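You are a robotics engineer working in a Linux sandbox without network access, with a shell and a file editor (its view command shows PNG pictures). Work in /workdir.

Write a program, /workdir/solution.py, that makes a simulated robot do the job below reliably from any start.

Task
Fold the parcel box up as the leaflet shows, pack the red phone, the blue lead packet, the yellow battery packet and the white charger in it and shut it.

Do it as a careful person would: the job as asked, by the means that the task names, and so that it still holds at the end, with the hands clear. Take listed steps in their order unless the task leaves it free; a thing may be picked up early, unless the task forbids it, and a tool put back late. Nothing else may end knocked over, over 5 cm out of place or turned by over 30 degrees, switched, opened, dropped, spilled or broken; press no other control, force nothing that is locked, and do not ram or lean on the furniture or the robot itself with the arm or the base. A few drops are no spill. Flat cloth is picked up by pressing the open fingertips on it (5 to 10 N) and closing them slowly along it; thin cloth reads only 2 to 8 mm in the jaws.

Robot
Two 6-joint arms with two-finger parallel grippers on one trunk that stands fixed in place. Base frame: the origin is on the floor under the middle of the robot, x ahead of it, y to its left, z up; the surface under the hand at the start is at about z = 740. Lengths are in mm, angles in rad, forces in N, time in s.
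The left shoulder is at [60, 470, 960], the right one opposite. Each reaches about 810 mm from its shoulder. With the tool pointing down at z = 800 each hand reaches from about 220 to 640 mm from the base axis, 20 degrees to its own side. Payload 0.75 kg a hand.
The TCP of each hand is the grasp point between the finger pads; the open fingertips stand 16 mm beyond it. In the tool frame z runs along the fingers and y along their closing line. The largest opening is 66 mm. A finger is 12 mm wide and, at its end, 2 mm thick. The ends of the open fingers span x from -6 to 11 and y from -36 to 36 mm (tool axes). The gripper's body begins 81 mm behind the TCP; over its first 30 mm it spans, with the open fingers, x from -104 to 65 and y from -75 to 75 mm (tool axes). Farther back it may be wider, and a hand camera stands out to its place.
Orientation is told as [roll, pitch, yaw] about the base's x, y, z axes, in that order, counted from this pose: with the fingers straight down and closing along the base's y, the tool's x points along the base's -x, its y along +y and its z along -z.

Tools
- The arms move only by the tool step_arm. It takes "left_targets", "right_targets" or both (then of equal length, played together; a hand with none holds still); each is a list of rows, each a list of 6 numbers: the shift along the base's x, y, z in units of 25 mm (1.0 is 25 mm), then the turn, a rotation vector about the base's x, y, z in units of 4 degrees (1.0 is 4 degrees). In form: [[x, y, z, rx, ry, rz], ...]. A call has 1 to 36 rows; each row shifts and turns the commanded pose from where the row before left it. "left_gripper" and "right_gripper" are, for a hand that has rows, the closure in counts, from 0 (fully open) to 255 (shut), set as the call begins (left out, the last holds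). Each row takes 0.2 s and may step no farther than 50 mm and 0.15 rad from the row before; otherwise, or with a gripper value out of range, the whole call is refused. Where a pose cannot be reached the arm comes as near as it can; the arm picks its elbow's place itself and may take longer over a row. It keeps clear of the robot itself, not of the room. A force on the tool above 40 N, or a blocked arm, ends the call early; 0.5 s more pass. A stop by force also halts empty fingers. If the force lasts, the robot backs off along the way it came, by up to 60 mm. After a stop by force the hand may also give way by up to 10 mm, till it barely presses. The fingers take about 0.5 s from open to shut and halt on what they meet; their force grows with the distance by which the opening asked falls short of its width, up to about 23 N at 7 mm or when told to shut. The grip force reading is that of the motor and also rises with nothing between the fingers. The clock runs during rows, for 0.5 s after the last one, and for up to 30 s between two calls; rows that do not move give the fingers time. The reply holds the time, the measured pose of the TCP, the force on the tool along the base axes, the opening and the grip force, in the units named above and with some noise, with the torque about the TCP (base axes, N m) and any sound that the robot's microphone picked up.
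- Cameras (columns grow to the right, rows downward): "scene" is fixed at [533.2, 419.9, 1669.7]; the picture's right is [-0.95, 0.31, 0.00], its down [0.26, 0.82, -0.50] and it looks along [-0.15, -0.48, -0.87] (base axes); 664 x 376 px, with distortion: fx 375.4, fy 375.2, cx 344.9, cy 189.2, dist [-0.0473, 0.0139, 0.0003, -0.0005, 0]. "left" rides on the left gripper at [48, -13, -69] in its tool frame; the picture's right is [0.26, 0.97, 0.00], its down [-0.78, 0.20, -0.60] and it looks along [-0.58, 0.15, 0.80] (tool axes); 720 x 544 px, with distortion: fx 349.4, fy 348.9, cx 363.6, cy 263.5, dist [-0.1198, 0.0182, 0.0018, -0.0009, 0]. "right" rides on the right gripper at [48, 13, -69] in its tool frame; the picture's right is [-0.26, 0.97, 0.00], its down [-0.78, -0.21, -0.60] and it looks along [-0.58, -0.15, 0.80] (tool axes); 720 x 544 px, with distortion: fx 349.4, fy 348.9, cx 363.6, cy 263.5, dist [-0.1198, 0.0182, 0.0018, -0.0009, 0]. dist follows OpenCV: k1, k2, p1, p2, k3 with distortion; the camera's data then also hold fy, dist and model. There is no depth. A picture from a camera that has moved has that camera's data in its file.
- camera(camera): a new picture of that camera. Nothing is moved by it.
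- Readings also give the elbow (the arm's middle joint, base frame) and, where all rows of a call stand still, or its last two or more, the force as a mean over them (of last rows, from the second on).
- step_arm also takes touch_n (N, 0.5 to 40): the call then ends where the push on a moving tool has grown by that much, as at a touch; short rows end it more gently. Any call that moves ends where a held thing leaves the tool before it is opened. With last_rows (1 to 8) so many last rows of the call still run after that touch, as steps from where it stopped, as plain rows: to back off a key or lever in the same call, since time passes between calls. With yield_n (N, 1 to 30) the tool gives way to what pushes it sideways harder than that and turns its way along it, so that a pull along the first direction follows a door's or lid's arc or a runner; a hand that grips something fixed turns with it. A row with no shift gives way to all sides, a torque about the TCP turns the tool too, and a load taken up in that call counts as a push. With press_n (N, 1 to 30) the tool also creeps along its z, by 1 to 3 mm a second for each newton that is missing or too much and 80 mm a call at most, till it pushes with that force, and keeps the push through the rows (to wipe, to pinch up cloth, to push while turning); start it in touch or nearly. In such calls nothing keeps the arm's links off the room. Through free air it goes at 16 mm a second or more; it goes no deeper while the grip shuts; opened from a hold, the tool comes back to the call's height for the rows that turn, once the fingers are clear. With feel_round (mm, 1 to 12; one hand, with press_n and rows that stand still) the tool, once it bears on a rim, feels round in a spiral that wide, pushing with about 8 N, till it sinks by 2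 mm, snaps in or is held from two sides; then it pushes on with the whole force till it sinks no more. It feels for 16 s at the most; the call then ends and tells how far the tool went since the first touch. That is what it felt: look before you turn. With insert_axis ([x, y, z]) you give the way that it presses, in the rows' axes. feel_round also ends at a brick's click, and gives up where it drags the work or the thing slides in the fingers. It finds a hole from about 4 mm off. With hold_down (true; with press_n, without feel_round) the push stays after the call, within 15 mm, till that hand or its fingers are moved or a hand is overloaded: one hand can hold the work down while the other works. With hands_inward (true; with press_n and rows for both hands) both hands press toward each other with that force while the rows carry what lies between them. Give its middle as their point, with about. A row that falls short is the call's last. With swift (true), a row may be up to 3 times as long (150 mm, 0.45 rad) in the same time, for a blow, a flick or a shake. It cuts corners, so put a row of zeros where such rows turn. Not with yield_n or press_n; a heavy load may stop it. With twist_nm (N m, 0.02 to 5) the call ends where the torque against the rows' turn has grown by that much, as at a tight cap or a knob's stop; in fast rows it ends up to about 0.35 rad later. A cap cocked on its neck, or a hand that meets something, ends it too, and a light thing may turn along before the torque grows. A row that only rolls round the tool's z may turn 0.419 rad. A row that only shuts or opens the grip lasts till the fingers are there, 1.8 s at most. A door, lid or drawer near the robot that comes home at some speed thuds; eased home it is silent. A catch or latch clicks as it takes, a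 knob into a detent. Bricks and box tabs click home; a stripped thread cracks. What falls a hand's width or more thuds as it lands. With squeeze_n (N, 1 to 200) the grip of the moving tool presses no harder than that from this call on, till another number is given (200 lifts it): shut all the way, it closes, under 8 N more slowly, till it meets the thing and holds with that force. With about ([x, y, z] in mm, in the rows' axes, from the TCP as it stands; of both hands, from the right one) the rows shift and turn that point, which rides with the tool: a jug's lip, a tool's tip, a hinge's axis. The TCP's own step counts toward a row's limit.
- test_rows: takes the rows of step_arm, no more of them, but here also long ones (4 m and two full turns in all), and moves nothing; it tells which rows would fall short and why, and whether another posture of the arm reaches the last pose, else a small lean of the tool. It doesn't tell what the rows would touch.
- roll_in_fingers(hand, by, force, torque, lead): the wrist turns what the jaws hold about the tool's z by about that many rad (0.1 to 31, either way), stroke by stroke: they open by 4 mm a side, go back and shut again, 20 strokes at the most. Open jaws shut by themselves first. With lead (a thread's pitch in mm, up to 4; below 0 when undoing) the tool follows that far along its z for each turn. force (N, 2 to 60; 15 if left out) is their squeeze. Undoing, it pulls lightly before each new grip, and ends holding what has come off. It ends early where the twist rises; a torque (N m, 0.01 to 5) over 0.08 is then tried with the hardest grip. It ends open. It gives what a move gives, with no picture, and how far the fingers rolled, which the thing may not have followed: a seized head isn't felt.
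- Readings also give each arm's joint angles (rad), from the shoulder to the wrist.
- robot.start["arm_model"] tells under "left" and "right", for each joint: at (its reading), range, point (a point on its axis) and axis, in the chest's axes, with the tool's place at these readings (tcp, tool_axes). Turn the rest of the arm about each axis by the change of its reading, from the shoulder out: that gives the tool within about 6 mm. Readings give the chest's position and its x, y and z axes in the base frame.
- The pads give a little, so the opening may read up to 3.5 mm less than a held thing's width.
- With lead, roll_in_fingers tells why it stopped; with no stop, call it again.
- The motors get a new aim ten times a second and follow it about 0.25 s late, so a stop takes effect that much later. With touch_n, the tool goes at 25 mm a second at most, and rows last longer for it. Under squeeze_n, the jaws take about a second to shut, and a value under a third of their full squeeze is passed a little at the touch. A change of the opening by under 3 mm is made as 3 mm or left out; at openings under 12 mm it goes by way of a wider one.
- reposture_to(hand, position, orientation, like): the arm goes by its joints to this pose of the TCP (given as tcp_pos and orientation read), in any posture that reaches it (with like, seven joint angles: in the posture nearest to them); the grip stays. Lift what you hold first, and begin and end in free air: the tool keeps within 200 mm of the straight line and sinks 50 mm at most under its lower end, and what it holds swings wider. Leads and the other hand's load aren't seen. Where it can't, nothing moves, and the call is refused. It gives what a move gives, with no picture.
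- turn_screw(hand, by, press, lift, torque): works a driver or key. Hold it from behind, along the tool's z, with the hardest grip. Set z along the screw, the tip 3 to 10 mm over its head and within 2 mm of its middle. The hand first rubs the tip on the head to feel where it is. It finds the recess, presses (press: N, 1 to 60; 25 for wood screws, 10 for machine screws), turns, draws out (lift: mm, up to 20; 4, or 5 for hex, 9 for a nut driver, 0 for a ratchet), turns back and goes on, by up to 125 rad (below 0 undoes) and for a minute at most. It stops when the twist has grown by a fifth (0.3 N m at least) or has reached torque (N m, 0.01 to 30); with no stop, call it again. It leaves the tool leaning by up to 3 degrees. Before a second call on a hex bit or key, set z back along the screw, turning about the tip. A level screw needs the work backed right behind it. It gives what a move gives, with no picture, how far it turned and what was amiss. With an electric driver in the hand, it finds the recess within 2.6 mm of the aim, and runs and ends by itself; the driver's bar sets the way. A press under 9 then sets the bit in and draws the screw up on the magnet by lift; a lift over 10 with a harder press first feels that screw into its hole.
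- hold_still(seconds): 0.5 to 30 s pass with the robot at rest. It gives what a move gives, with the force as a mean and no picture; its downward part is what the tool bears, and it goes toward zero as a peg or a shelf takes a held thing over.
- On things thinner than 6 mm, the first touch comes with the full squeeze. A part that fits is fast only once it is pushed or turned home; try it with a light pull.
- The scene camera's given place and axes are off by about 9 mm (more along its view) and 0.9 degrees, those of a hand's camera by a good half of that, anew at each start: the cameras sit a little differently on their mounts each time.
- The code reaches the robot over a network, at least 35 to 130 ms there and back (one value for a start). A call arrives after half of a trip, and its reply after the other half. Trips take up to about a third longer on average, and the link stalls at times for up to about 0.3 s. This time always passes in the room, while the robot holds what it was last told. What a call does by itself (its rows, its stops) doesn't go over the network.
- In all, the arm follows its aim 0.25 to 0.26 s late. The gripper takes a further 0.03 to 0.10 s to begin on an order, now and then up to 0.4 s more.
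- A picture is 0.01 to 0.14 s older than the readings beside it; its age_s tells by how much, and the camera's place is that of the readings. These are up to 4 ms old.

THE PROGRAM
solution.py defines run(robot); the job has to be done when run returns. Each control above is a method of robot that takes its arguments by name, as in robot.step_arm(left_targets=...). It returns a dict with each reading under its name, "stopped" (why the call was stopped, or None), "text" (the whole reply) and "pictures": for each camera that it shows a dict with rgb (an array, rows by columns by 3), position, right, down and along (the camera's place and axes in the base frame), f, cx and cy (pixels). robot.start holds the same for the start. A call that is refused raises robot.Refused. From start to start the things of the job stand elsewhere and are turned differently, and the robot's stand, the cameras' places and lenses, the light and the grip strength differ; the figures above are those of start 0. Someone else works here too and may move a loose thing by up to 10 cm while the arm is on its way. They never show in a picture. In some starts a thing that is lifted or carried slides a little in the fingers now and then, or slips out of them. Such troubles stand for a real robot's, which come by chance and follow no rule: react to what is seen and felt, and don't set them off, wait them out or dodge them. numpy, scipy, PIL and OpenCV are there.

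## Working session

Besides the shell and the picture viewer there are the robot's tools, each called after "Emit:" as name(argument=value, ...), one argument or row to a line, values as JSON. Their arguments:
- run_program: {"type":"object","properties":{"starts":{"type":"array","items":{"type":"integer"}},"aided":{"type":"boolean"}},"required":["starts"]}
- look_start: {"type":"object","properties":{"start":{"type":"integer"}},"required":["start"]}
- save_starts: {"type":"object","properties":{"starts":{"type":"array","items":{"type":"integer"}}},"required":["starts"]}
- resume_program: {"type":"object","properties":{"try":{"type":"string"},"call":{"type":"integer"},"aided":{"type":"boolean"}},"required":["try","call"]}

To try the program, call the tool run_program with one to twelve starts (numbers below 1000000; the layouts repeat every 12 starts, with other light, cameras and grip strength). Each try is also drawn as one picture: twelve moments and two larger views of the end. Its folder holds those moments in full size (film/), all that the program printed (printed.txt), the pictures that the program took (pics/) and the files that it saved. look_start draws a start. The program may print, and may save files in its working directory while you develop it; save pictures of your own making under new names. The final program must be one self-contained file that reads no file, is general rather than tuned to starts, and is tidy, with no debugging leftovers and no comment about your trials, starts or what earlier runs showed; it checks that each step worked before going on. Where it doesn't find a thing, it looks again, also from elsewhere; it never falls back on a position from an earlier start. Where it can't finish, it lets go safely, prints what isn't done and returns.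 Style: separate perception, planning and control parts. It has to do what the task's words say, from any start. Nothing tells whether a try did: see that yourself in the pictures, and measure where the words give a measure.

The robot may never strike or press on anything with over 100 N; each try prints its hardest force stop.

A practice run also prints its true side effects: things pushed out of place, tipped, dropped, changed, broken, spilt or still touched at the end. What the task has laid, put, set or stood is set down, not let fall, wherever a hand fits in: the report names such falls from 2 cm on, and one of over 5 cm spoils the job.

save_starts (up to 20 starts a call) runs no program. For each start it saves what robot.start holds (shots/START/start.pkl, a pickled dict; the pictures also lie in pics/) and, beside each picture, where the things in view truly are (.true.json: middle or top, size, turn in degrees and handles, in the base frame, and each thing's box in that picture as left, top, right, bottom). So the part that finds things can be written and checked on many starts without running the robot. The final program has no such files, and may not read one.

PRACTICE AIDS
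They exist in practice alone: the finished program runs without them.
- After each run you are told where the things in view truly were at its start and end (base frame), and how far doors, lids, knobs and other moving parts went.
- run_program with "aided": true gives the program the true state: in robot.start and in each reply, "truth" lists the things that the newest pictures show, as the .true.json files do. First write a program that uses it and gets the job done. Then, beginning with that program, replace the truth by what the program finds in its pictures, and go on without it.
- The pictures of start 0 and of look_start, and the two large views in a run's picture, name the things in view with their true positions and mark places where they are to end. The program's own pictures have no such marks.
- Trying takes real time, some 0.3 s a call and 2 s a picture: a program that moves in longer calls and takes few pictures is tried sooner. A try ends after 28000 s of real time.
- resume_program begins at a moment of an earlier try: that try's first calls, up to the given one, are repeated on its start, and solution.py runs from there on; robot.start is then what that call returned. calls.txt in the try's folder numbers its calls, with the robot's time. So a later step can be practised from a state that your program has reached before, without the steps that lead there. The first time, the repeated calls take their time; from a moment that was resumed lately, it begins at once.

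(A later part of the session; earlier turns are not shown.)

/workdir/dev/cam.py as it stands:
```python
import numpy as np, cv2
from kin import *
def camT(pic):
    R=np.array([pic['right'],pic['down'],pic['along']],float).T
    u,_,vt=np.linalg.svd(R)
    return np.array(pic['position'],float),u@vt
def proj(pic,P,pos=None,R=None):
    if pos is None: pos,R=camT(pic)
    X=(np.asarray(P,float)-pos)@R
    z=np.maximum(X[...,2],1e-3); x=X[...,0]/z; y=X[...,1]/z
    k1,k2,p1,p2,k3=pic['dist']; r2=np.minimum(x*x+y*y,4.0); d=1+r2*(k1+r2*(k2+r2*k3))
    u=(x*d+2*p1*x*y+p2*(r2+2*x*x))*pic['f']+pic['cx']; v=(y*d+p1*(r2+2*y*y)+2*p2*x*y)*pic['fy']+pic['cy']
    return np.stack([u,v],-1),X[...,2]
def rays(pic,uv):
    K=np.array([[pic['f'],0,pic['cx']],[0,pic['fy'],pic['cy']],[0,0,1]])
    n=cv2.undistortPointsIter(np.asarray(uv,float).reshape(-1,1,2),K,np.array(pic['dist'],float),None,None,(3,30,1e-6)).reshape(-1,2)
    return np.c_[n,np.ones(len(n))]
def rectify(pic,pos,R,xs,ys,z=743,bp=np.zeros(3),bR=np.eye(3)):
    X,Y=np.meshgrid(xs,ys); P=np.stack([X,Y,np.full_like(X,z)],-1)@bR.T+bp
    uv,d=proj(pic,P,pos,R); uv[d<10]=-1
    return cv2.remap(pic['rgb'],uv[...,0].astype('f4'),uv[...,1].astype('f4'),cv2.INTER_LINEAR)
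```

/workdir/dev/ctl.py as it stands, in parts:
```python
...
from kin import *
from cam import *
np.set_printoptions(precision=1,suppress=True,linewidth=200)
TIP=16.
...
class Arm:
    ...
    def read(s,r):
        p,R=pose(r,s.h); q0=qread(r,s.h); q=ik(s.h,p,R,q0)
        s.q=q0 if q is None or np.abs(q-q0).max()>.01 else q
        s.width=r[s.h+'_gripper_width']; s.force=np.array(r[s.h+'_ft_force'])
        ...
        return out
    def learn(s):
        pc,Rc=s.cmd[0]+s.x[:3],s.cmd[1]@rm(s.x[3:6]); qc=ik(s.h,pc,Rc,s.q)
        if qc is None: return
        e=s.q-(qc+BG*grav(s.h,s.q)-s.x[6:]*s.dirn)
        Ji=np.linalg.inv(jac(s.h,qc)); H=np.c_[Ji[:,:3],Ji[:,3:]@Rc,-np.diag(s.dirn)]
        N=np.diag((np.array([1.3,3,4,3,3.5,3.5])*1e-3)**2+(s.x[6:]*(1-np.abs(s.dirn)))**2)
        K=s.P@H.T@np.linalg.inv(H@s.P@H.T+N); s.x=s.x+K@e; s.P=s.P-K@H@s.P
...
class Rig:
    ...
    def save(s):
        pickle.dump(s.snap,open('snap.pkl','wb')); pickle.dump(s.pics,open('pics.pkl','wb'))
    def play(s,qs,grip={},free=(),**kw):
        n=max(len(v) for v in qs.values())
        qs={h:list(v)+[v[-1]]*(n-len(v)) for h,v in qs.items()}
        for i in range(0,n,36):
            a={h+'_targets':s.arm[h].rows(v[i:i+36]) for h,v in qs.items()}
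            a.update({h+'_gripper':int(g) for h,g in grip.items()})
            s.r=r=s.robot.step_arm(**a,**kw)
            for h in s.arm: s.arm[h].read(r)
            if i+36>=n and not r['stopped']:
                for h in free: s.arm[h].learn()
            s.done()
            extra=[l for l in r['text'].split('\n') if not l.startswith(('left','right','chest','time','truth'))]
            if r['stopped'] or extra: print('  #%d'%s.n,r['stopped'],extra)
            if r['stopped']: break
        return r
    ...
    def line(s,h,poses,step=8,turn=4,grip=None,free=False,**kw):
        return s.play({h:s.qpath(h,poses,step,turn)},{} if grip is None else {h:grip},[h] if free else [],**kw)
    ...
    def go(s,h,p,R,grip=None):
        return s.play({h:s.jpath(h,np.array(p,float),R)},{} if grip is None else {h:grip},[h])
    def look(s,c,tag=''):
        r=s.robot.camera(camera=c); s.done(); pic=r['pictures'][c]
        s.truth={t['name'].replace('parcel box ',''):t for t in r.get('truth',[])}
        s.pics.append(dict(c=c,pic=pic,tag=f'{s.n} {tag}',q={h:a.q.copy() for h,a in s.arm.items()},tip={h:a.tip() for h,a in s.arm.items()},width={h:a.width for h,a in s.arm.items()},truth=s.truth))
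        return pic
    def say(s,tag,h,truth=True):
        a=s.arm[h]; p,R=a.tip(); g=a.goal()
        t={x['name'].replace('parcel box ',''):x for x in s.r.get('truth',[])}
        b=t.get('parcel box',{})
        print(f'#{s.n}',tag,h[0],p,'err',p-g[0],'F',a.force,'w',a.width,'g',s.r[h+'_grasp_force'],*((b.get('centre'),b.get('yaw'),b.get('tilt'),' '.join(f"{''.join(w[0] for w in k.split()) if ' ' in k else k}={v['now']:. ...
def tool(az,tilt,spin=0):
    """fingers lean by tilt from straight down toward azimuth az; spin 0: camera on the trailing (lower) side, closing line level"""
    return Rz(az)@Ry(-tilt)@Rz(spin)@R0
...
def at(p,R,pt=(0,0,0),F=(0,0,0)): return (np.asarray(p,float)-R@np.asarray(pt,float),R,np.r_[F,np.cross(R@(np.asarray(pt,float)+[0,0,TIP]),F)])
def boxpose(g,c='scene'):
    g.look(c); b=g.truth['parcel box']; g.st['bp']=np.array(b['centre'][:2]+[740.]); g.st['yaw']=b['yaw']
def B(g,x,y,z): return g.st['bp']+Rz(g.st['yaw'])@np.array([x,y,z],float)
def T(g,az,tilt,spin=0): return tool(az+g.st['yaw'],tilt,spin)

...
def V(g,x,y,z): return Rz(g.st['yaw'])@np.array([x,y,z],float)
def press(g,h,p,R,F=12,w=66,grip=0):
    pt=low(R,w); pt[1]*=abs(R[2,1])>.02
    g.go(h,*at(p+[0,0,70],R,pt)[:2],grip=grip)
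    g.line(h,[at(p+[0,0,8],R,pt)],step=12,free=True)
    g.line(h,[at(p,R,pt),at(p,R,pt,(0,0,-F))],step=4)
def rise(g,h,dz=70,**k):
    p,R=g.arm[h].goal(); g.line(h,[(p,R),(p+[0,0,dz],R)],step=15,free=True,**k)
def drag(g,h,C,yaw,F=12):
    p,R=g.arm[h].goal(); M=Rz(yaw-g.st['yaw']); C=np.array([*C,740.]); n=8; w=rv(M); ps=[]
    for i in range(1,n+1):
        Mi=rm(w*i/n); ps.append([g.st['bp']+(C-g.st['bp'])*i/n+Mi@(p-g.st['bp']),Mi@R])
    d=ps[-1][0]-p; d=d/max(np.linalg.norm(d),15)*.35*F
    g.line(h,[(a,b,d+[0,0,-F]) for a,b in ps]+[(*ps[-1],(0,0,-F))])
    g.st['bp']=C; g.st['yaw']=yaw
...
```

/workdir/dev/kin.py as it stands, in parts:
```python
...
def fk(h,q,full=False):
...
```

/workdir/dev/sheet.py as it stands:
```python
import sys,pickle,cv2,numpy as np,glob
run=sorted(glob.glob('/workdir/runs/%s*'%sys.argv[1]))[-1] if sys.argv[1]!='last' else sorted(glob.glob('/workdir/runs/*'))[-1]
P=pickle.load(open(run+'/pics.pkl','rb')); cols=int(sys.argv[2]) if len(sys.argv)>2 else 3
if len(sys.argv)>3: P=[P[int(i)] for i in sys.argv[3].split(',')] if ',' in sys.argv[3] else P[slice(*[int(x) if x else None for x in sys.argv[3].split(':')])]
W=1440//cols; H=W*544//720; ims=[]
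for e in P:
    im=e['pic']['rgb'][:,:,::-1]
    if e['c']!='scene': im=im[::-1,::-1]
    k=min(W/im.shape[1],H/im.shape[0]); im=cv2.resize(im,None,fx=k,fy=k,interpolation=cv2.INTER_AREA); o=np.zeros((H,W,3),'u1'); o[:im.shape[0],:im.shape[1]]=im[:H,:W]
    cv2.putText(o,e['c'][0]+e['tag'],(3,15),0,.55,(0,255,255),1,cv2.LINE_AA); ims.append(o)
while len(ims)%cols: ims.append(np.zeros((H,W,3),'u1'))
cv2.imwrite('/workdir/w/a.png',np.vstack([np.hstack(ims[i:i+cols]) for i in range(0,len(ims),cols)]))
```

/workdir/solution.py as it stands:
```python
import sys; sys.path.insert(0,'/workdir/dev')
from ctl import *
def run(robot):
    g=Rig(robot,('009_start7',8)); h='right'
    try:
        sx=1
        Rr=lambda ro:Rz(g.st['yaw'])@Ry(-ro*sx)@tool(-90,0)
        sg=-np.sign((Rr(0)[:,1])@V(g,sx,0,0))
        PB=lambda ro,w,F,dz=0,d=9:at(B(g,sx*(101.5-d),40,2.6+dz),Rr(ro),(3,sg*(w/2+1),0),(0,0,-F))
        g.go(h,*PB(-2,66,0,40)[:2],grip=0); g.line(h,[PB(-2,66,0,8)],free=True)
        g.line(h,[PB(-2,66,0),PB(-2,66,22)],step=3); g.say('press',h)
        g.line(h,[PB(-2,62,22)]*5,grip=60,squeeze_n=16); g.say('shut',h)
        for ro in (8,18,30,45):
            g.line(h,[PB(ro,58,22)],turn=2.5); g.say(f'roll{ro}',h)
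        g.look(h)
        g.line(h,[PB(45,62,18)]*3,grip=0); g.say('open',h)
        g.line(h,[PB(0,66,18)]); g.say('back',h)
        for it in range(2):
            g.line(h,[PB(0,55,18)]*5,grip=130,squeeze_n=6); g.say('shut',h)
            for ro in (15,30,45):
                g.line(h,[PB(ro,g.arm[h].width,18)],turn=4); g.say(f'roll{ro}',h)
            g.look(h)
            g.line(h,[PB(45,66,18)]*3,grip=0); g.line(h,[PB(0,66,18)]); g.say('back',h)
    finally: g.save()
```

```bash
cd /workdir; head -8 runs/016_start7/printed.txt | cut -c1-330; python3 dev/sheet.py last 3
```

```text
#11 press r [ 293.3 -105.8  740.3] err [-0.9 -1.9 -1.1] F [ 4.8  1.6 23.6] w 66.0 g 0.2 [417.0, -56.0, 741.0] -175.0 0 
#12 shut r [ 295.4 -105.5  740.4] err [-0.9 -1.8 -1.1] F [-3.7 -7.5 23.1] w 58.2 g 14.2 [415.0, -56.0, 741.0] -175.0 0 
#13 roll8 r [ 296.  -105.5  745.7] err [-2.5 -2.  -1.1] F [-6.7 -8.9 22.3] w 57.9 g 15.9 [415.0, -56.0, 741.0] -175.0 0 rs=12
#14 roll18 r [ 296.  -104.6  750.5] err [-3.6 -1.2 -1.4] F [-9.9 -9.9 25. ] w 55.2 g 12.6 [415.0, -56.0, 741.0] -175.0 0 rs=21
#15 roll30 r [ 297.8 -104.   754.5] err [-4.4 -0.8 -3.1] F [-14.7 -13.5  23. ] w 48.2 g 0.0 [415.0, -56.0, 741.0] -175.0 0 rs=6
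#16 roll45 r [293.9 -96.  761.4] err [-13.    6.8  -2.4] F [-25.9 -16.2  25.1] w 50.4 g 0.0 [408.0, -47.0, 741.0] -175.0 0 rs=6
  #18 stopped in row 2 (right hand): the force on the tool passed its limit at 49 N (the readings are from after the stop) (hand on the other arm); the commanded pose is now the measured one ['stops so far: 1, the hardest at 49 N', 'stopped in row 2 (right hand): the force on the tool passed its limit at 49 N (the readings are f
#18 open r [289.8 -96.4 765.5] err [-15.7   6.5   0.3] F [-0.2  0.   6.5] w 64.6 g 0.1 [408.0, -47.0, 741.0] -175.0 0 rs=6
```

View /workdir/w/a.png

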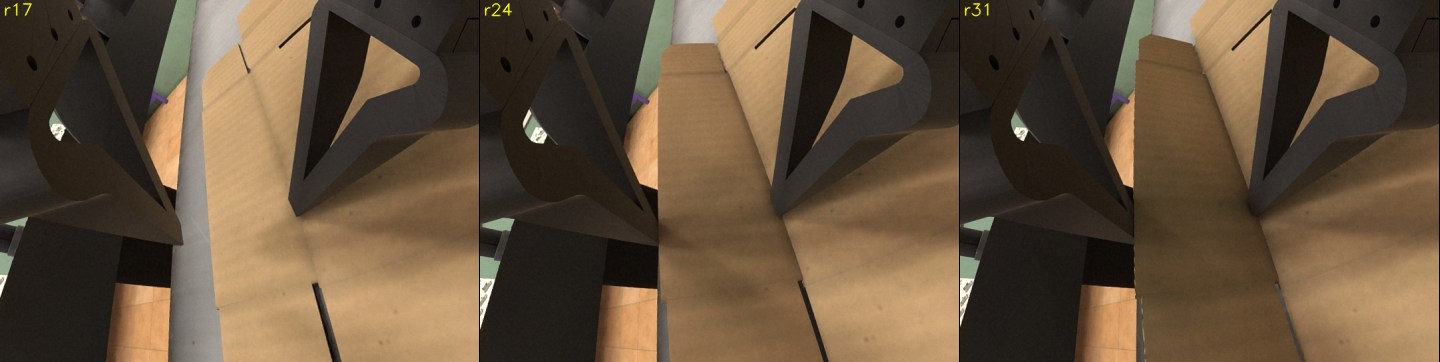

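```bash
cd /workdir; ls runs/016_start7/film; sed -n 14,19p runs/016_start7/calls.txt; python3 - <<'E'
import sys,pickle; sys.path.insert(0,'dev')
from ctl import *
S=pickle.load(open('runs/016_start7/snap.pkl','rb'))
np.set_printoptions(precision=2)
for n in (14,15,16,18,23,30):
    a,st=pickle.loads(S[n]); a=a['right']; print(n,a.q,a.qd-a.q,fk('right',a.q,True)[2][[2,4]].round().tolist())
E
```

```text
00_17s.png
01_23s.png
02_23s.png
03_28s.png
04_34s.png
05_40s.png
06_40s.png
07_46s.png
08_52s.png
09_58s.png
10_58s.png
11_61s.png
14 32.2 s step_arm
15 33.9 s step_arm
16 35.9 s step_arm
17 35.9 s camera
18 36.8 s step_arm
19 39.8 s step_arm
14 [ 0.89  0.74  1.51  0.18  1.17 -0.85] [-0.    0.   -0.01 -0.    0.    0.01] [[214.0, -279.0, 1142.0], [361.0, -96.0, 954.0]]
15 [ 0.84  0.86  1.32  0.26  1.42 -0.96] [-0.01 -0.   -0.01  0.01  0.    0.06] [[237.0, -272.0, 1112.0], [401.0, -88.0, 940.0]]
16 [ 0.81  1.03  1.05  0.38  1.73 -1.02] [-0.04  0.   -0.01  0.01  0.01  0.1 ] [[260.0, -262.0, 1062.0], [440.0, -74.0, 914.0]]
18 [ 0.81  1.04  1.05  0.4   1.76 -1.  ] [-0.04 -0.01  0.   -0.   -0.02  0.08] [[260.0, -262.0, 1061.0], [441.0, -73.0, 913.0]]
23 [ 0.81  1.06  1.02  0.4   1.76 -1.  ] [-0.04 -0.01  0.01 -0.   -0.02  0.08] [[261.0, -260.0, 1056.0], [442.0, -71.0, 910.0]]
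30 [ 0.81  1.06  1.02  0.4   1.76 -1.  ] [-0.04 -0.01  0.   -0.01 -0.02  0.08] [[261.0, -260.0, 1055.0], [443.0, -71.0, 909.0]]
```

View /workdir/runs/016_start7/film.png

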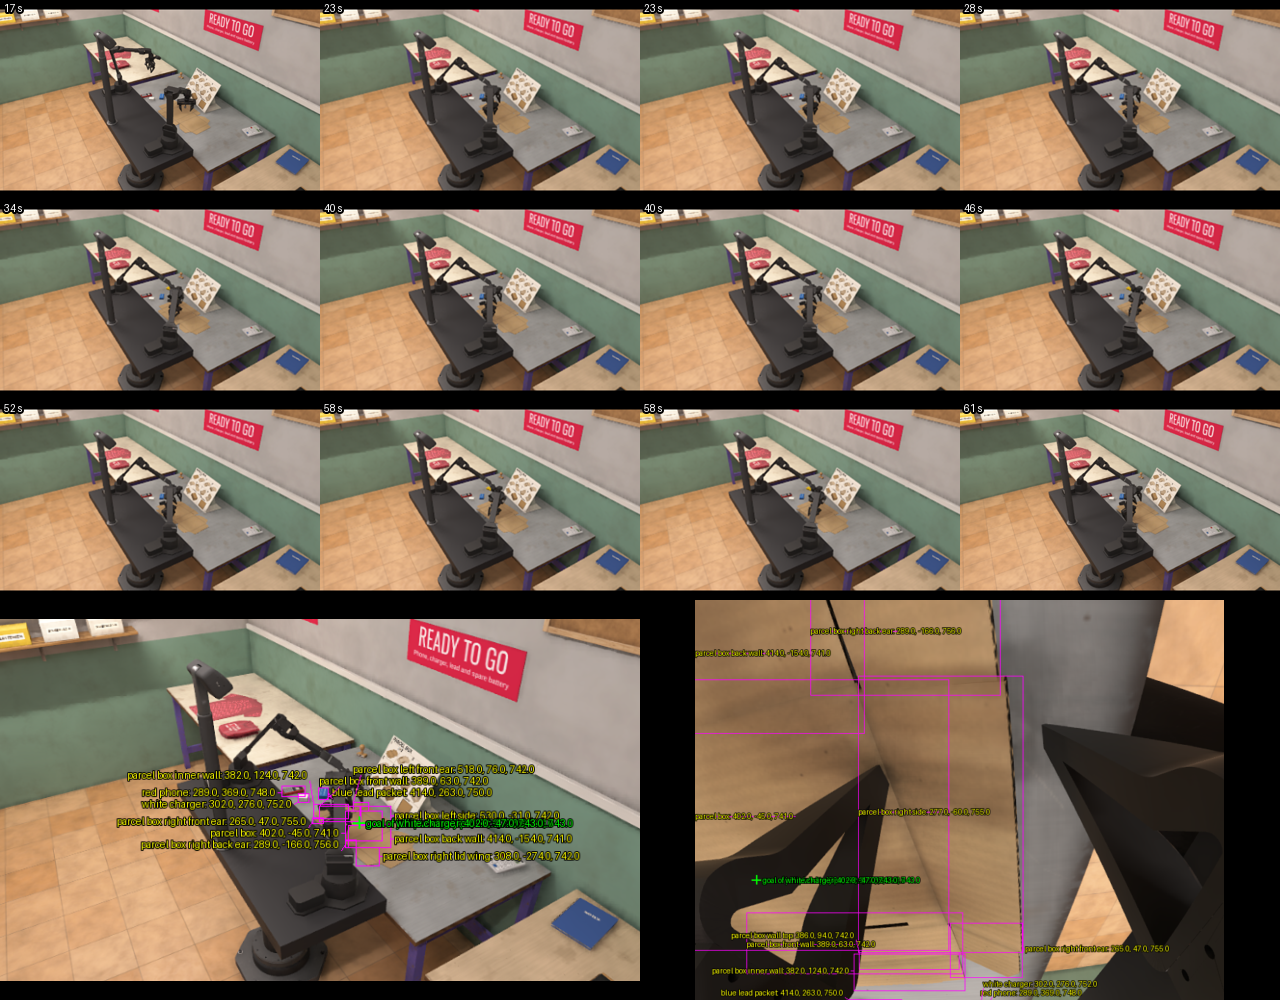

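```bash
cd /workdir
sed -i "s/('009_start7',8)/('009_start7',7)/" solution.py
python3 - <<'E'
s=open('/workdir/dev/ctl.py').read()
s=s.replace("if not l.startswith(('left','right','chest','time','truth'))]","if not l.startswith(('left','right','chest','time','truth','stop'))]")
open('/workdir/dev/ctl.py','w').write(s)
E
```

```text
(no output)
```

Emit:
resume_program(
  try="009_start7",
  call=7,
  aided=true,
)

```text
start 7: the program ran to its end; ended at 55 s after 25 calls; force stops 1, the hardest at 42 N; side effects: px box is still touched; picture: runs/017_start7/film.png
truly, at the start (base frame, mm): parcel box middle [374.0, -13.0, 741.0], turned -173.0 degrees; red phone middle [289.0, 369.0, 748.0], turned -99.0 degrees; parcel box inside top [375.0, -14.0, 743.0], turned -173.0 degrees; blue lead packet middle [414.0, 263.0, 750.0], turned 144.0 degrees; yellow battery packet middle [570.0, 366.0, 748.0], turned 21.0 degrees; white charger middle [302.0, 276.0, 752.0], turned 53.0 degrees; parcel box right side middle [246.0, -28.0, 741.0], turned to 0.0 degrees (shut 90.0, open 0.0); parcel box right front ear middle [233.0, 79.0, 741.0], turned to -0.0 degrees (shut 90.0, open 0.0); parcel box front wall middle [361.0, 96.0, 741.0], turned to -0.0 degrees (shut 90.0, open 0.0); parcel box wall top middle [358.0, 127.0, 741.0], turned to -0.0 degrees (shut 90.0, open 0.0); parcel box right back ear middle [259.0, -135.0, 741.0], turned to 0.0 degrees (shut 90.0, open 0.0); parcel box inner wall middle [354.0, 157.0, 741.0], turned to -0.0 degrees (shut 90.0, open 0.0); parcel box back wall middle [387.0, -121.0, 741.0], turned to -0.0 degrees (shut 90.0, open 0.0); parcel box left side middle [503.0, 3.0, 741.0], turned to 0.0 degrees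 (shut 90.0, open 0.0); parcel box left front ear middle [490.0, 110.0, 741.0], turned to -0.0 degrees (shut 90.0, open 0.0); parcel box right lid wing middle [283.0, -242.0, 741.0], turned to 0.0 degrees (shut 90.0, open 0.0)
truly, at the end (base frame, mm): parcel box middle [412.0, -57.0, 741.0], turned -175.0 degrees; red phone middle [289.0, 369.0, 748.0], turned -99.0 degrees; parcel box inside top [412.0, -59.0, 743.0], turned -175.0 degrees; blue lead packet middle [414.0, 263.0, 750.0], turned 144.0 degrees; yellow battery packet middle [570.0, 366.0, 748.0], turned 21.0 degrees; white charger middle [302.0, 276.0, 752.0], turned 53.0 degrees; parcel box right side middle [283.0, -68.0, 742.0], turned to 0.4 degrees (shut 90.0, open 0.0); parcel box right back ear middle [292.0, -175.0, 742.0], turned to 1.1 degrees (shut 90.0, open 0.0); parcel box back wall middle [421.0, -166.0, 741.0], turned to 0.0 degrees (shut 90.0, open 0.0); parcel box right front ear middle [274.0, 40.0, 742.0], turned to 0.4 degrees (shut 90.0, open 0.0); parcel box right lid wing middle [312.0, -283.0, 742.0], turned to 0.0 degrees (shut 90.0, open 0.0); parcel box front wall middle [403.0, 52.0, 742.0], turned to 0.2 degrees (shut 90.0, open 0.0); parcel box lid middle [430.0, -269.0, 742.0], turned to -0.0 degrees (shut 90.0, open 0.0); parcel box wall top middle [400.0, 83.0, 742.0], turned to -0.1 degrees (shut 90.0, open 0.0); parcel box inner wall middle [398.0, 113.0, 742.0], turned to -0.1 degrees (shut 90.0, open 0.0); parcel box left side middle [541.0, -46.0, 742.0], turned to 0.2 degrees (shut 90.0, open 0.0)
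truly, parts that move: parcel box right side turns from 90 (shut) to 0 (open) degrees: 0 at the start, -0.3 to 0.4 on the way, 0.4 at the end; parcel box right front ear turns from 90 (shut) to 0 (open) degrees: -0 at the start, -0 to 0.5 on the way, 0.4 at the end; parcel box front wall turns from 90 (shut) to 0 (open) degrees: -0 at the start, -0 to 0.7 on the way, 0.2 at the end; parcel box wall top turns from 90 (shut) to 0 (open) degrees: -0 at the start, -0.1 to -0 on the way, -0.1 at the end; parcel box right back ear turns from 90 (shut) to 0 (open) degrees: 0 at the start, 0 to 2 on the way, 1.1 at the end; parcel box inner wall turns from 90 (shut) to 0 (open) degrees: -0 at the start, -0.1 to -0 on the way, -0.1 at the end; parcel box back wall turns from 90 (shut) to 0 (open) degrees: -0 at the start, -1 to 0.4 on the way, 0 at the end; parcel box left side turns from 90 (shut) to 0 (open) degrees: 0 at the start, 0 to 0.2 on the way, 0.2 at the end
#10 press r [ 302.1 -109.6  741.9] err [-1.5 -2.6  0.4] F [ 3.4 -1.8 25.8] w 65.3 g 0.0 [417.0, -55.0, 742.0] -175.0 0 
#11 shut r [ 296.4 -108.9  741.3] err [-9.1 -1.9 -0.2] F [-11.1 -11.2  30.8] w 52.1 g 3.7 [418.0, -55.0, 742.0] -175.0 0 rbe=2
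#12 roll8 r [ 298.8 -108.3  745.1] err [-9.  -1.3 -1.7] F [-13.5 -11.5  27.5] w 48.8 g 0.1 [418.0, -55.0, 741.0] -175.0 0 rbe=2
#13 roll18 r [ 300.6 -107.7  749.5] err [-8.4 -0.7 -2.3] F [-12.1 -13.1  26.9] w 48.2 g 0.1 [419.0, -55.0, 741.0] -175.0 0 rbe=2
#14 roll30 r [ 303.5 -107.6  754.6] err [-8.  -0.6 -3. ] F [-14.2 -10.9  25.7] w 47.6 g 0.1 [419.0, -54.0, 741.0] -175.0 0 rbe=2
#15 roll45 r [ 309.5 -106.5  759.2] err [-6.8  0.5 -4.6] F [-15.2 -11.5  24.6] w 47.1 g 0.1 [420.0, -53.0, 741.0] -175.0 0 rbe=2
  #17 stopped in row 2 (right hand): the force on the tool passed its limit at 42 N (the readings are from after the stop); the commanded pose is now the measured one []
#17 open r [ 308.  -104.9  765.5] err [-6.9  2.1  0.3] F [ 0.  -0.2 -1.1] w 58.8 g 0.2 [423.0, -51.0, 743.0] -175.0 1 
#18 back r [ 296.1 -106.3  742.1] err [-7.4  0.7 -0.5] F [8.2 8.5 3.1] w 59.0 g 1.6 [421.0, -52.0, 741.0] -175.0 0 
#19 shut r [ 302.8 -107.   742.1] err [-6.2 -0.  -0.5] F [ 1.1 -1.8 12.9] w 37.1 g 1.0 [417.0, -53.0, 741.0] -175.0 0 
#20 roll15 r [ 305.4 -106.4  746.4] err [-13.2   0.6  -1.3] F [ -9.6 -10.9  16.1] w 32.5 g 0.0 [417.0, -52.0, 741.0] -175.0 0 
#21 roll30 r [ 310.6 -103.7  751. ] err [-12.    3.3  -0.3] F [-11.8 -10.9  16.9] w 31.9 g 0.1 [420.0, -50.0, 741.0] -175.0 0 
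#22 roll45 r [ 315.  -102.9  754.4] err [-10.5   4.1  -0.2] F [-13.4 -11.6  17.7] w 31.5 g 0.0 [421.0, -50.0, 741.0] -175.0 0 
#25 back r [ 296.1 -105.4  742.8] err [-7.4  1.6  0.2] F [7.9 8.6 2.1] w 65.8 g 1.2 [413.0, -56.0, 741.0] -175.0 0 
#26 shut r [ 302.4 -105.8  742.4] err [-6.6  1.2 -0.2] F [-1.7 -3.6 12.5] w 46.4 g 0.3 [410.0, -56.0, 741.0] -175.0 0 
#27 roll15 r [ 306.9 -105.6  746.6] err [-7.3  1.4 -2.2] F [-4.5 -7.2 11.4] w 32.6 g 0.0 [407.0, -56.0, 741.0] -175.0 0 
#28 roll30 r [ 310.3 -104.5  750.4] err [-12.2   2.5  -0.8] F [-12.2 -11.2  16.6] w 30.9 g 0.1 [408.0, -55.0, 741.0] -175.0 0 
#29 roll45 r [ 315.3 -103.   754.3] err [-10.6   4.    0. ] F [-14.2 -10.7  17.4] w 30.6 g 0.0 [410.0, -54.0, 741.0] -175.0 0 
#32 back r [ 295.3 -105.3  742.9] err [-8.2  1.7  0.3] F [6.8 7.6 1.9] w 65.8 g 0.7 [412.0, -57.0, 741.0] -175.0 0
```

```bash
cd /workdir; cat > solution.py <<'E'
import sys; sys.path.insert(0,'/workdir/dev')
from ctl import *
def run(robot):
    g=Rig(robot,('009_start7',7)); h='right'
    try:
        sx=1; boxpose(g,'right')
        Rr=lambda ro:Rz(g.st['yaw'])@Ry(-ro*sx)@tool(-90,0)
        sg=-np.sign((Rr(0)[:,1])@V(g,sx,0,0))
        PB=lambda ro,w,F,dz=0,d=9:at(B(g,sx*(101.5-d),40,2.6+dz),Rr(ro),(3,sg*(w/2+1),0),(0,0,-F))
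        g.go(h,*PB(-2,66,0,40)[:2],grip=0); g.line(h,[PB(-2,66,0,8)],free=True)
        g.line(h,[PB(-2,66,0),PB(-2,66,22)],step=3); g.say('press',h)
        g.line(h,[PB(-2,62,22)]*5,grip=60,squeeze_n=16); g.say('shut',h)
        for ro in (8,18,30,45):
            g.line(h,[PB(ro,58,22)],turn=2.5); g.say(f'roll{ro}',h)
        g.line(h,[PB(45,66,12)]*3,grip=0); g.say('open',h)
        g.line(h,[PB(0,66,18)]); g.say('back',h)
        for it in range(3):
            g.line(h,[PB(0,55,18)]*5,grip=230,squeeze_n=8); g.say('shut',h)
            for ro in (15,30,45):
                g.line(h,[PB(ro,g.arm[h].width,18)],turn=4); g.say(f'roll{ro}',h)
            g.look(h)
            g.line(h,[PB(20,g.arm[h].width,10)],turn=6); g.line(h,[PB(0,66,10)],grip=0); g.line(h,[PB(0,66,18)]); g.say('back',h)
    finally: g.save()
E
```

```text
(no output)
```

Emit:
resume_program(
  try="009_start7",
  call=7,
  aided=true,
)

```text
start 7: the program ran to its end; ended at 70 s after 35 calls; force stops 0; side effects: px box is still touched; picture: runs/018_start7/film.png
truly, at the start (base frame, mm): parcel box middle [374.0, -13.0, 741.0], turned -173.0 degrees; red phone middle [289.0, 369.0, 748.0], turned -99.0 degrees; parcel box inside top [375.0, -14.0, 743.0], turned -173.0 degrees; blue lead packet middle [414.0, 263.0, 750.0], turned 144.0 degrees; yellow battery packet middle [570.0, 366.0, 748.0], turned 21.0 degrees; white charger middle [302.0, 276.0, 752.0], turned 53.0 degrees; parcel box right side middle [246.0, -28.0, 741.0], turned to 0.0 degrees (shut 90.0, open 0.0); parcel box right front ear middle [233.0, 79.0, 741.0], turned to -0.0 degrees (shut 90.0, open 0.0); parcel box front wall middle [361.0, 96.0, 741.0], turned to -0.0 degrees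 (shut 90.0, open 0.0); parcel box wall top middle [358.0, 127.0, 741.0], turned to -0.0 degrees (shut 90.0, open 0.0); parcel box right back ear middle [259.0, -135.0, 741.0], turned to 0.0 degrees (shut 90.0, open 0.0); parcel box inner wall middle [354.0, 157.0, 741.0], turned to -0.0 degrees (shut 90.0, open 0.0); parcel box back wall middle [387.0, -121.0, 741.0], turned to -0.0 degrees (shut 90.0, open 0.0); parcel box left side middle [503.0, 3.0, 741.0], turned to 0.0 degrees (shut 90.0, open 0.0); parcel box left front ear middle [490.0, 110.0, 741.0], turned to -0.0 degrees (shut 90.0, open 0.0); parcel box right lid wing middle [283.0, -242.0, 741.0], turned to 0.0 degrees (shut 90.0, open 0.0)
truly, at the end (base frame, mm): parcel box middle [424.0, -58.0, 741.0], turned -176.0 degrees; red phone middle [289.0, 369.0, 748.0], turned -99.0 degrees; parcel box inside top [424.0, -59.0, 743.0], turned -176.0 degrees; blue lead packet middle [414.0, 263.0, 750.0], turned 144.0 degrees; yellow battery packet middle [570.0, 366.0, 748.0], turned 21.0 degrees; white charger middle [302.0, 276.0, 752.0], turned 53.0 degrees; parcel box right side middle [306.0, -66.0, 764.0], turned to 53.3 degrees (shut 90.0, open 0.0); parcel box right back ear middle [314.0, -173.0, 763.0], turned to 0.1 degrees (shut 90.0, open 0.0); parcel box back wall middle [431.0, -167.0, 741.0], turned to 0.2 degrees (shut 90.0, open 0.0); parcel box right front ear middle [298.0, 41.0, 764.0], turned to -0.0 degrees (shut 90.0, open 0.0); parcel box right lid wing middle [321.0, -282.0, 742.0], turned to 0.0 degrees (shut 90.0, open 0.0); parcel box front wall middle [416.0, 51.0, 742.0], turned to 0.1 degrees (shut 90.0, open 0.0); parcel box lid middle [439.0, -270.0, 742.0], turned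 to -0.1 degrees (shut 90.0, open 0.0); parcel box wall top middle [414.0, 82.0, 742.0], turned to -0.0 degrees (shut 90.0, open 0.0); parcel box inner wall middle [412.0, 112.0, 742.0], turned to -0.0 degrees (shut 90.0, open 0.0); parcel box left side middle [553.0, -49.0, 742.0], turned to 0.2 degrees (shut 90.0, open 0.0)
truly, parts that move: parcel box right side turns from 90 (shut) to 0 (open) degrees: 0 at the start, 0 to 100.9 on the way, 53.3 at the end; parcel box right front ear turns from 90 (shut) to 0 (open) degrees: -0 at the start, -0 to -0 on the way, -0 at the end; parcel box front wall turns from 90 (shut) to 0 (open) degrees: -0 at the start, -0 to 0.7 on the way, 0.1 at the end; parcel box wall top turns from 90 (shut) to 0 (open) degrees: -0 at the start, -0.1 to -0 on the way, -0 at the end; parcel box right back ear turns from 90 (shut) to 0 (open) degrees: 0 at the start, 0 to 0.1 on the way, 0.1 at the end; parcel box inner wall turns from 90 (shut) to 0 (open) degrees: -0 at the start, -0.1 to -0 on the way, -0 at the end; parcel box back wall turns from 90 (shut) to 0 (open) degrees: -0 at the start, -0 to 0.3 on the way, 0.2 at the end; parcel box left side turns from 90 (shut) to 0 (open) degrees: 0 at the start, 0 to 0.2 on the way, 0.2 at the end
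0 r [ 299.  -104.6  756.1] err [-3.2 -1.4 -1.5] F [-11.8 -11.5  25.8] w 54.2 g 9.6 [416.0, -56.0, 741.0] -175.0 0 rs=34
#16 roll45 r [ 304.5 -103.1  759.6] err [-2.4 -0.3 -4.2] F [ -9.7 -10.1  22.9] w 47.6 g 0.0 [418.0, -55.0, 741.0] -175.0 0 rs=13
#17 open r [ 301.1 -102.   765.6] err [-3.1  1.1 -1. ] F [7.6 9.4 3. ] w 65.3 g 0.0 [421.0, -54.0, 741.0] -175.0 0 rs=13
#18 back r [ 291.2 -104.3  741.6] err [-3.  -0.4 -1. ] F [4.4 8.9 7.2] w 65.9 g 0.1 [421.0, -54.0, 741.0] -175.0 0 rs=13
#19 shut r [ 296.8 -104.1  741.6] err [-2.9 -0.7 -1. ] F [-6.2 -6.4 20.6] w 51.7 g 7.0 [419.0, -54.0, 741.0] -175.0 0 rs=13
#20 roll15 r [ 298.2 -103.8  748.6] err [-4.  -0.6 -0.9] F [-9.4 -8.3 21.7] w 51.7 g 6.8 [419.0, -54.0, 741.0] -175.0 0 rs=28
#21 roll30 r [ 301.6 -103.3  755.4] err [-3.3 -0.4 -0.7] F [-12.  -10.7  22.8] w 51.6 g 6.8 [419.0, -54.0, 741.0] -175.0 0 rs=43
#22 roll45 r [ 306.4 -102.8  760.8] err [-2.8 -0.2 -0.7] F [-13.4 -12.7  23.4] w 51.6 g 6.7 [420.0, -54.0, 741.0] -175.0 0 rs=58
#26 back r [ 295.2 -106.1  741.3] err [ 1.  -2.2 -1.3] F [ 2.3  0.3 21.3] w 66.0 g 0.2 [423.0, -56.0, 741.0] -176.0 0 rs=26
#27 shut r [ 302.4 -105.5  741.3] err [ 2.7 -2.1 -1.3] F [ 1.2 -2.3 17.2] w 48.4 g 5.8 [421.0, -56.0, 741.0] -175.0 0 rs=26
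#28 roll15 r [ 303.6 -104.8  747.9] err [-0.2 -1.8 -1.2] F [ -6.8 -10.1  19.8] w 47.5 g 7.3 [421.0, -56.0, 741.0] -175.0 0 rs=41
#29 roll30 r [ 306.3 -104.7  753.9] err [-0.5 -1.9 -1.1] F [ -9.  -10.7  21.1] w 46.7 g 5.3 [421.0, -56.0, 741.0] -175.0 0 rs=57
#30 roll45 r [ 310.4 -103.8  759.3] err [-0.6 -1.4 -0.5] F [-12.  -14.8  24.1] w 45.5 g 5.9 [421.0, -56.0, 741.0] -175.0 0 rs=72
#34 back r [ 294.9 -106.5  741.2] err [ 0.7 -2.6 -1.4] F [ 2.9  0.6 21.7] w 66.0 g 0.9 [422.0, -57.0, 741.0] -175.0 0 rs=34
#35 shut r [ 302.9 -105.8  741.1] err [ 3.2 -2.4 -1.5] F [-0.3 -5.3 19.1] w 47.1 g 2.0 [420.0, -57.0, 741.0] -175.0 0 rs=34
#36 roll15 r [ 304.7 -105.3  747.3] err [ 0.2 -2.3 -1.7] F [-4.8 -8.5 19.9] w 42.6 g 6.9 [420.0, -57.0, 741.0] -175.0 0 rs=51
#37 roll30 r [ 307.9 -103.8  752.6] err [-1.  -1.2 -1.2] F [ -9.4 -11.6  21.9] w 40.0 g 7.4 [420.0, -56.0, 741.0] -175.0 0 rs=68
#38 roll45 r [ 314.9 -102.5  753.5] err [ 1.6 -0.2 -4. ] F [-5.9 -8.1 16.3] w 29.8 g 2.8 [419.0, -56.0, 741.0] -175.0 0 rs=97
  #40 stopped in row 5 (right hand): the held thing left the tool; the commanded pose is now the measured one []
#42 back r [ 299.1 -105.   741.2] err [ 4.9 -1.1 -1.4] F [ 4.8  2.3 22.6] w 66.0 g 0.6 [424.0, -58.0, 741.0] -176.0 0 rs=53
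```

```bash
cd /workdir; head -6 runs/018_start7/printed.txt | cut -c1-200
```

```text
#11 press r [ 292.3 -106.2  740.3] err [-1.9 -2.3 -1.1] F [ 0.4 -1.5 25.1] w 66.0 g 0.0 [417.0, -56.0, 741.0] -175.0 0 
#12 shut r [ 295.  -106.1  740.4] err [-1.3 -2.4 -1.1] F [-3.9 -7.7 24.4] w 57.2 g 14.1 [415.0, -56.0, 741.0] -175.0 0 
#13 roll8 r [ 295.5 -105.8  745.5] err [-3.  -2.3 -1.2] F [ -8.4 -10.4  25. ] w 56.7 g 16.8 [415.0, -56.0, 741.0] -175.0 0 rs=11
#14 roll18 r [ 296.3 -105.2  750.6] err [-3.4 -1.8 -1.3] F [ -8.6 -12.9  25.6] w 55.2 g 11.6 [415.0, -56.0, 741.0] -175.0 0 rs=21
#15 roll30 r [ 299.  -104.6  756.1] err [-3.2 -1.4 -1.5] F [-11.8 -11.5  25.8] w 54.2 g 9.6 [416.0, -56.0, 741.0] -175.0 0 rs=34
#16 roll45 r [ 304.5 -103.1  759.6] err [-2.4 -0.3 -4.2] F [ -9.7 -10.1  22.9] w 47.6 g 0.0 [418.0, -55.0, 741.0] -175.0 0 rs=13
```

```bash
cd /workdir
python3 - <<'E'
s=open('/workdir/dev/ctl.py').read()
s=s.replace("""            if i+36>=n and not r['stopped']:""","""            if r['stopped'] and 'measured one' in r['stopped']:
                for h in qs: s.arm[h].resync()
            if i+36>=n and not r['stopped']:""")
s=s.replace("    def learn(s):","""    def resync(s):
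        s.cmd=fk(s.h,s.q); s.qd=s.q.copy(); s.qe=s.q.copy(); s.F=np.zeros(6); s.x[:6]=0; s.P[:6]=0; s.P[:,:6]=0; s.P[:6,:6]=np.diag(np.r_[[.5]*3,[.002]*3]**2)
    def learn(s):""")
s+='''
def sync(g):
    t={x['name'].replace('parcel box ',''):x for x in g.r.get('truth',[])}
    if 'parcel box' in t: b=t['parcel box']; g.st['bp']=np.array(b['centre'][:2]+[740.]); g.st['yaw']=b['yaw']
    else: print('no truth')
def W(g,p,R,pt=(0,0,0),F=(0,0,0)):
    M=Rz(g.st['yaw']); return at(g.st['bp']+M@np.asarray(p,float),M@R,pt,M@np.asarray(F,float))
def count(w): return int(np.clip(255*(1-w/66),0,255))
def hand(az,roll,flip,lean=0):
    """closing line toward azimuth az; roll>0 moves the wrist against az; flip=+1: camera looks to the left of az"""
    return Rz(az)@Ry(-roll)@tool(90*flip,lean)
def fold(g,h,H,az,L,flip,rounds,tag='',z=2.6):
    n=Rz(az)@np.array([1.,0,0]); H=np.array([*H,z])
    def PB(ro,w,F,d,dz=0):
        R=hand(az,ro,flip); return W(g,H-n*(d+1)+[0,0,dz],R,(3,-np.sign(R[:,1]@n)*(w/2+1),0),(0,0,-F))
    a=g.arm[h]
    for i,(d,sq,ro,wend,hold) in enumerate(rounds):
        if i==0:
            g.go(h,*PB(-2,66,0,d,70)[:2],grip=0); g.line(h,[PB(-2,66,0,d,8)],free=True,step=12)
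            g.line(h,[PB(-2,66,0,d),PB(-2,66,20,d)],step=3)
            w=L+d; g.line(h,[PB(-2,w,22,d)]*4,grip=count(w-11),squeeze_n=sq); g.say(tag+' shut',h); print('d',a.width+1.7-L)
            w=a.width+1; g.line(h,[PB(ro,w,22,d)],turn=4)
        else:
            sync(g)
            g.line(h,[PB(0,66,0,d,2),PB(0,66,0,d),PB(0,66,18,d)],step=4); g.say(tag+' down',h)
            g.line(h,[PB(r,w,18,d) for r,w in zip(np.linspace(0,ro,13)[[0,0,0,1,2,3,4,5,6,7,8,9,10,11,12]],np.interp(range(15),[0,3,8,14],[66,60,(54+wend)/2+3,wend]))]+[PB(ro,wend,18,d)]*int(hold*5),grip=count(wend-12),squeeze_n=sq)
            w=a.width
        g.say(tag+' top',h)
        if i and 0: g.look(h)
        g.line(h,[PB(ro*.8,min(w+25,66),0,d,1),PB(ro*.6,66,0,d,2),PB(0,66,0,d,4)],grip=0,turn=7,step=20); g.say(tag+' rel',h)
    g.line(h,[PB(0,66,0,d,80)],step=15,free=True)
'''
open('/workdir/dev/ctl.py','w').write(s)
E
cat > dev/clear.py <<'E'
import numpy as np
from kin import *
from scipy.spatial import cKDTree
def boxpts(lo,hi,step=8):
    g=[np.linspace(a,b,max(2,int(np.ceil((b-a)/step))+1)) for a,b in zip(lo,hi)]
    P=np.stack(np.meshgrid(*g,indexing='ij'),-1).reshape(-1,3)
    return P[(np.isclose(P,lo)|np.isclose(P,hi)).any(1)]
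def handpts(w):
    P=[boxpts((-30,-75,-122),(30,75,-88)),boxpts((-105,-21,-148),(-30,21,-100)),boxpts((30,-28,-107),(62,28,-85)),boxpts((-30,-30,-216),(30,30,-122))]
    for t in np.linspace(0,88,23):
        k=min(t,75)/75
        for s in (-1,1):
            q=boxpts((-3-25*k,w/2+t*.07,-t),(9+24*k,w/2+2+30*k,-t),6); q[:,1]*=s; P.append(q)
    return np.vstack(P)
def armpts(h,q,w):
    p,R,pts,_=fk(h,q,True); H=handpts(w)@R.T+p+16*R[:,2]
    return H,np.linspace(pts[2],pts[4],25)
def gap(ql,qr,wl,wr):
    (Hl,Fl),(Hr,Fr)=armpts('left',ql,wl),armpts('right',qr,wr); d=lambda A,B:cKDTree(A).query(B)[0].min()
    return min(d(Hl,Hr),d(Hl,Fr)-35,d(Fl,Hr)-35,d(Fl,Fr)-70)
def room(h,q,w):
    H,F=armpts(h,q,w); p,R=fk(h,q); body=((H-p)@R[:,2])<-20
    return np.maximum(H[:,0]-195,H[:,2]-833).min(),H[body,2].min()-740
E
python3 - <<'E'
s=open('/workdir/dev/ctl.py').read()
s=s.replace("from cam import *","from cam import *\nimport clear")
s=s.replace("""        for i in range(0,n,36):
            a={h+'_targets'""","""        Q={h:[q[:6]+a.off for q in qs[h]] if h in qs else [a.qd+a.off]*n for h,a in s.arm.items()}; ws={h:max(a.width,66*(1-grip[h]/255) if h in grip else 0) for h,a in s.arm.items()}
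        ks=sorted({*range(0,n,3),n-1}); gp=min(clear.gap(Q['left'][k],Q['right'][k],ws['left'],ws['right']) for k in ks); rm_=np.min([clear.room(h,Q[h][k],ws[h]) for h in qs for k in ks],0)
        if gp<12 or rm_[0]<8 or rm_[1]<0: print(f'  !{s.n+1} gap {gp:.0f} deck {rm_[0]:.0f} table {rm_[1]:.0f}')
        for i in range(0,n,36):
            a={h+'_targets'""")
open('/workdir/dev/ctl.py','w').write(s)
E
cat > dev/dry.py <<'E'
"""dry run of solution.py against a perfect kinematic robot: reach and clearance only"""
import sys,pickle,runpy,os; sys.path.insert(0,'/workdir/dev')
import numpy as np, ctl
from kin import *
def play(s,qs,grip={},free=(),**kw):
    n=max(len(v) for v in qs.values()); qs={h:list(v)+[v[-1]]*(n-len(v)) for h,v in qs.items()}
    Q={h:[q[:6]+a.off for q in qs[h]] if h in qs else [a.qd+a.off]*n for h,a in s.arm.items()}; ws={h:max(a.width,66*(1-grip[h]/255) if h in grip else 0) for h,a in s.arm.items()}
    ks=sorted({*range(0,n,3),n-1}); gp=min(ctl.clear.gap(Q['left'][k],Q['right'][k],ws['left'],ws['right']) for k in ks); r=np.min([ctl.clear.room(h,Q[h][k],ws[h]) for h in qs for k in ks],0)
    s.n+=(n+35)//36
    if gp<12 or r[0]<8 or r[1]<0: print(f'  !{s.n} {s.__dict__.get("tag","")} gap {gp:.0f} deck {r[0]:.0f} table {r[1]:.0f}')
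    for h in qs: a=s.arm[h]; a.qd=a.q=qs[h][-1][:6]; a.F=qs[h][-1][6:]
    for h in grip: s.arm[h].width=66*(1-grip[h]/255)
    return {'stopped':None}
ctl.Rig.play=play; ctl.Rig.say=lambda s,tag,*a:s.__dict__.update(tag='after '+tag); ctl.Rig.save=lambda s:0; ctl.Rig.look=lambda s,*a:0
ctl.sync=lambda g:g.st.update({} if len(sys.argv)<2 or 'dry' in g.st else dict(dry=1,bp=np.array([float(sys.argv[1]),float(sys.argv[2]),740]),yaw=float(sys.argv[3]))); ctl.boxpose=lambda g,c=0:ctl.sync(g)
class R: start=pickle.load(open('/workdir/shots/7/start.pkl','rb'))
runpy.run_path('/workdir/solution.py')['run'](R); print('dry ok')
E
cat > solution.py <<'E'
import sys; sys.path.insert(0,'/workdir/dev')
from ctl import *
def run(robot):
    g=Rig(robot,('009_start7',7)); h='right'
    try:
        boxpose(g,'right')
        rounds=[(8,16,28,0,0),(10,7,45,50,2),(23,10,45,12,7)]
        fold(g,h,(-101.5,55),180,55.1,1,rounds,'far'); g.look(h); sync(g)
        fold(g,h,(101.5,45),0,55.1,-1,rounds,'near'); g.look(h); g.look('left')
    finally: g.save()
E
python3 dev/dry.py 417 -56 -175
```

```text
Traceback (most recent call last):
  File "/workdir/dev/dry.py", line 17, in <module>
    runpy.run_path('/workdir/solution.py')['run'](R); print('dry ok')
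    ~~~~~~~~~~~~~~~~~~~~~~~~~~~~~~~~~~~~~~~~~~~~~^^^
  File "/workdir/solution.py", line 8, in run
    fold(g,h,(-101.5,55),180,55.1,1,rounds,'far'); g.look(h); sync(g)
    ~~~~^^^^^^^^^^^^^^^^^^^^^^^^^^^^^^^^^^^^^^^^^
  File "/workdir/dev/ctl.py", line 173, in fold
    g.go(h,*PB(-2,66,0,d,70)[:2],grip=0); g.line(h,[PB(-2,66,0,d,8)],free=True,step=12)
    ~~~~^^^^^^^^^^^^^^^^^^^^^^^^^^^^^^^^
  File "/workdir/dev/ctl.py", line 106, in go
    return s.play({h:s.jpath(h,np.array(p,float),R)},{} if grip is None else {h:grip},[h])
                     ~~~~~~~^^^^^^^^^^^^^^^^^^^^^^^
  File "/workdir/dev/ctl.py", line 101, in jpath
    if not ok(q,.02): raise RuntimeError(f'unreachable {h} {p} {q}')
                      ^^^^^^^^^^^^^^^^^^^^^^^^^^^^^^^^^^^^^^^^^^^^^^
RuntimeError: unreachable right [547.5 -96.8 811.4] None
```

```bash
cd /workdir; cat > solution.py <<'E'
import sys; sys.path.insert(0,'/workdir/dev')
from ctl import *
def run(robot):
    g=Rig(robot,('009_start7',7)); h='right'
    try:
        boxpose(g,'right')
        press(g,h,B(g,0,20,2.6),T(g,-90,0),F=15); drag(g,h,(405,-115),-185,F=15); g.say('drag',h); rise(g,h); sync(g)
        rounds=[(8,16,28,0,0),(10,7,45,50,2),(23,10,45,12,7)]
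        fold(g,h,(-101.5,45),180,55.1,1,rounds,'far'); g.look(h); sync(g)
        fold(g,h,(101.5,45),0,55.1,-1,rounds,'near'); g.look(h); g.look('left')
    finally: g.save()
E
python3 dev/dry.py 417 -56 -175
```

```text
d -1.117647058823529
  !24 after far down gap 402 deck 113 table -2
  !28 after far rel gap 354 deck 2 table 47
  !29 after far rel gap 380 deck -0 table 36
  !30 after far rel gap 383 deck 1 table 36
d -1.117647058823529
  !32 after near top gap 377 deck 3 table 26
  !33 after near rel gap 381 deck 5 table 39
  !34 after near down gap 379 deck 5 table 12
  !35 after near top gap 378 deck 5 table 16
  !38 after near down gap 381 deck 18 table -2
dry ok
```

```bash
cd /workdir; sed -i 's/(405,-115),-185/(420,-125),-182/; s/(23,10,45,12,7)/(26,10,42,12,7)/' solution.py; python3 dev/dry.py 417 -56 -175
```

```text
d -1.117647058823529
d -1.117647058823529
dry ok
```

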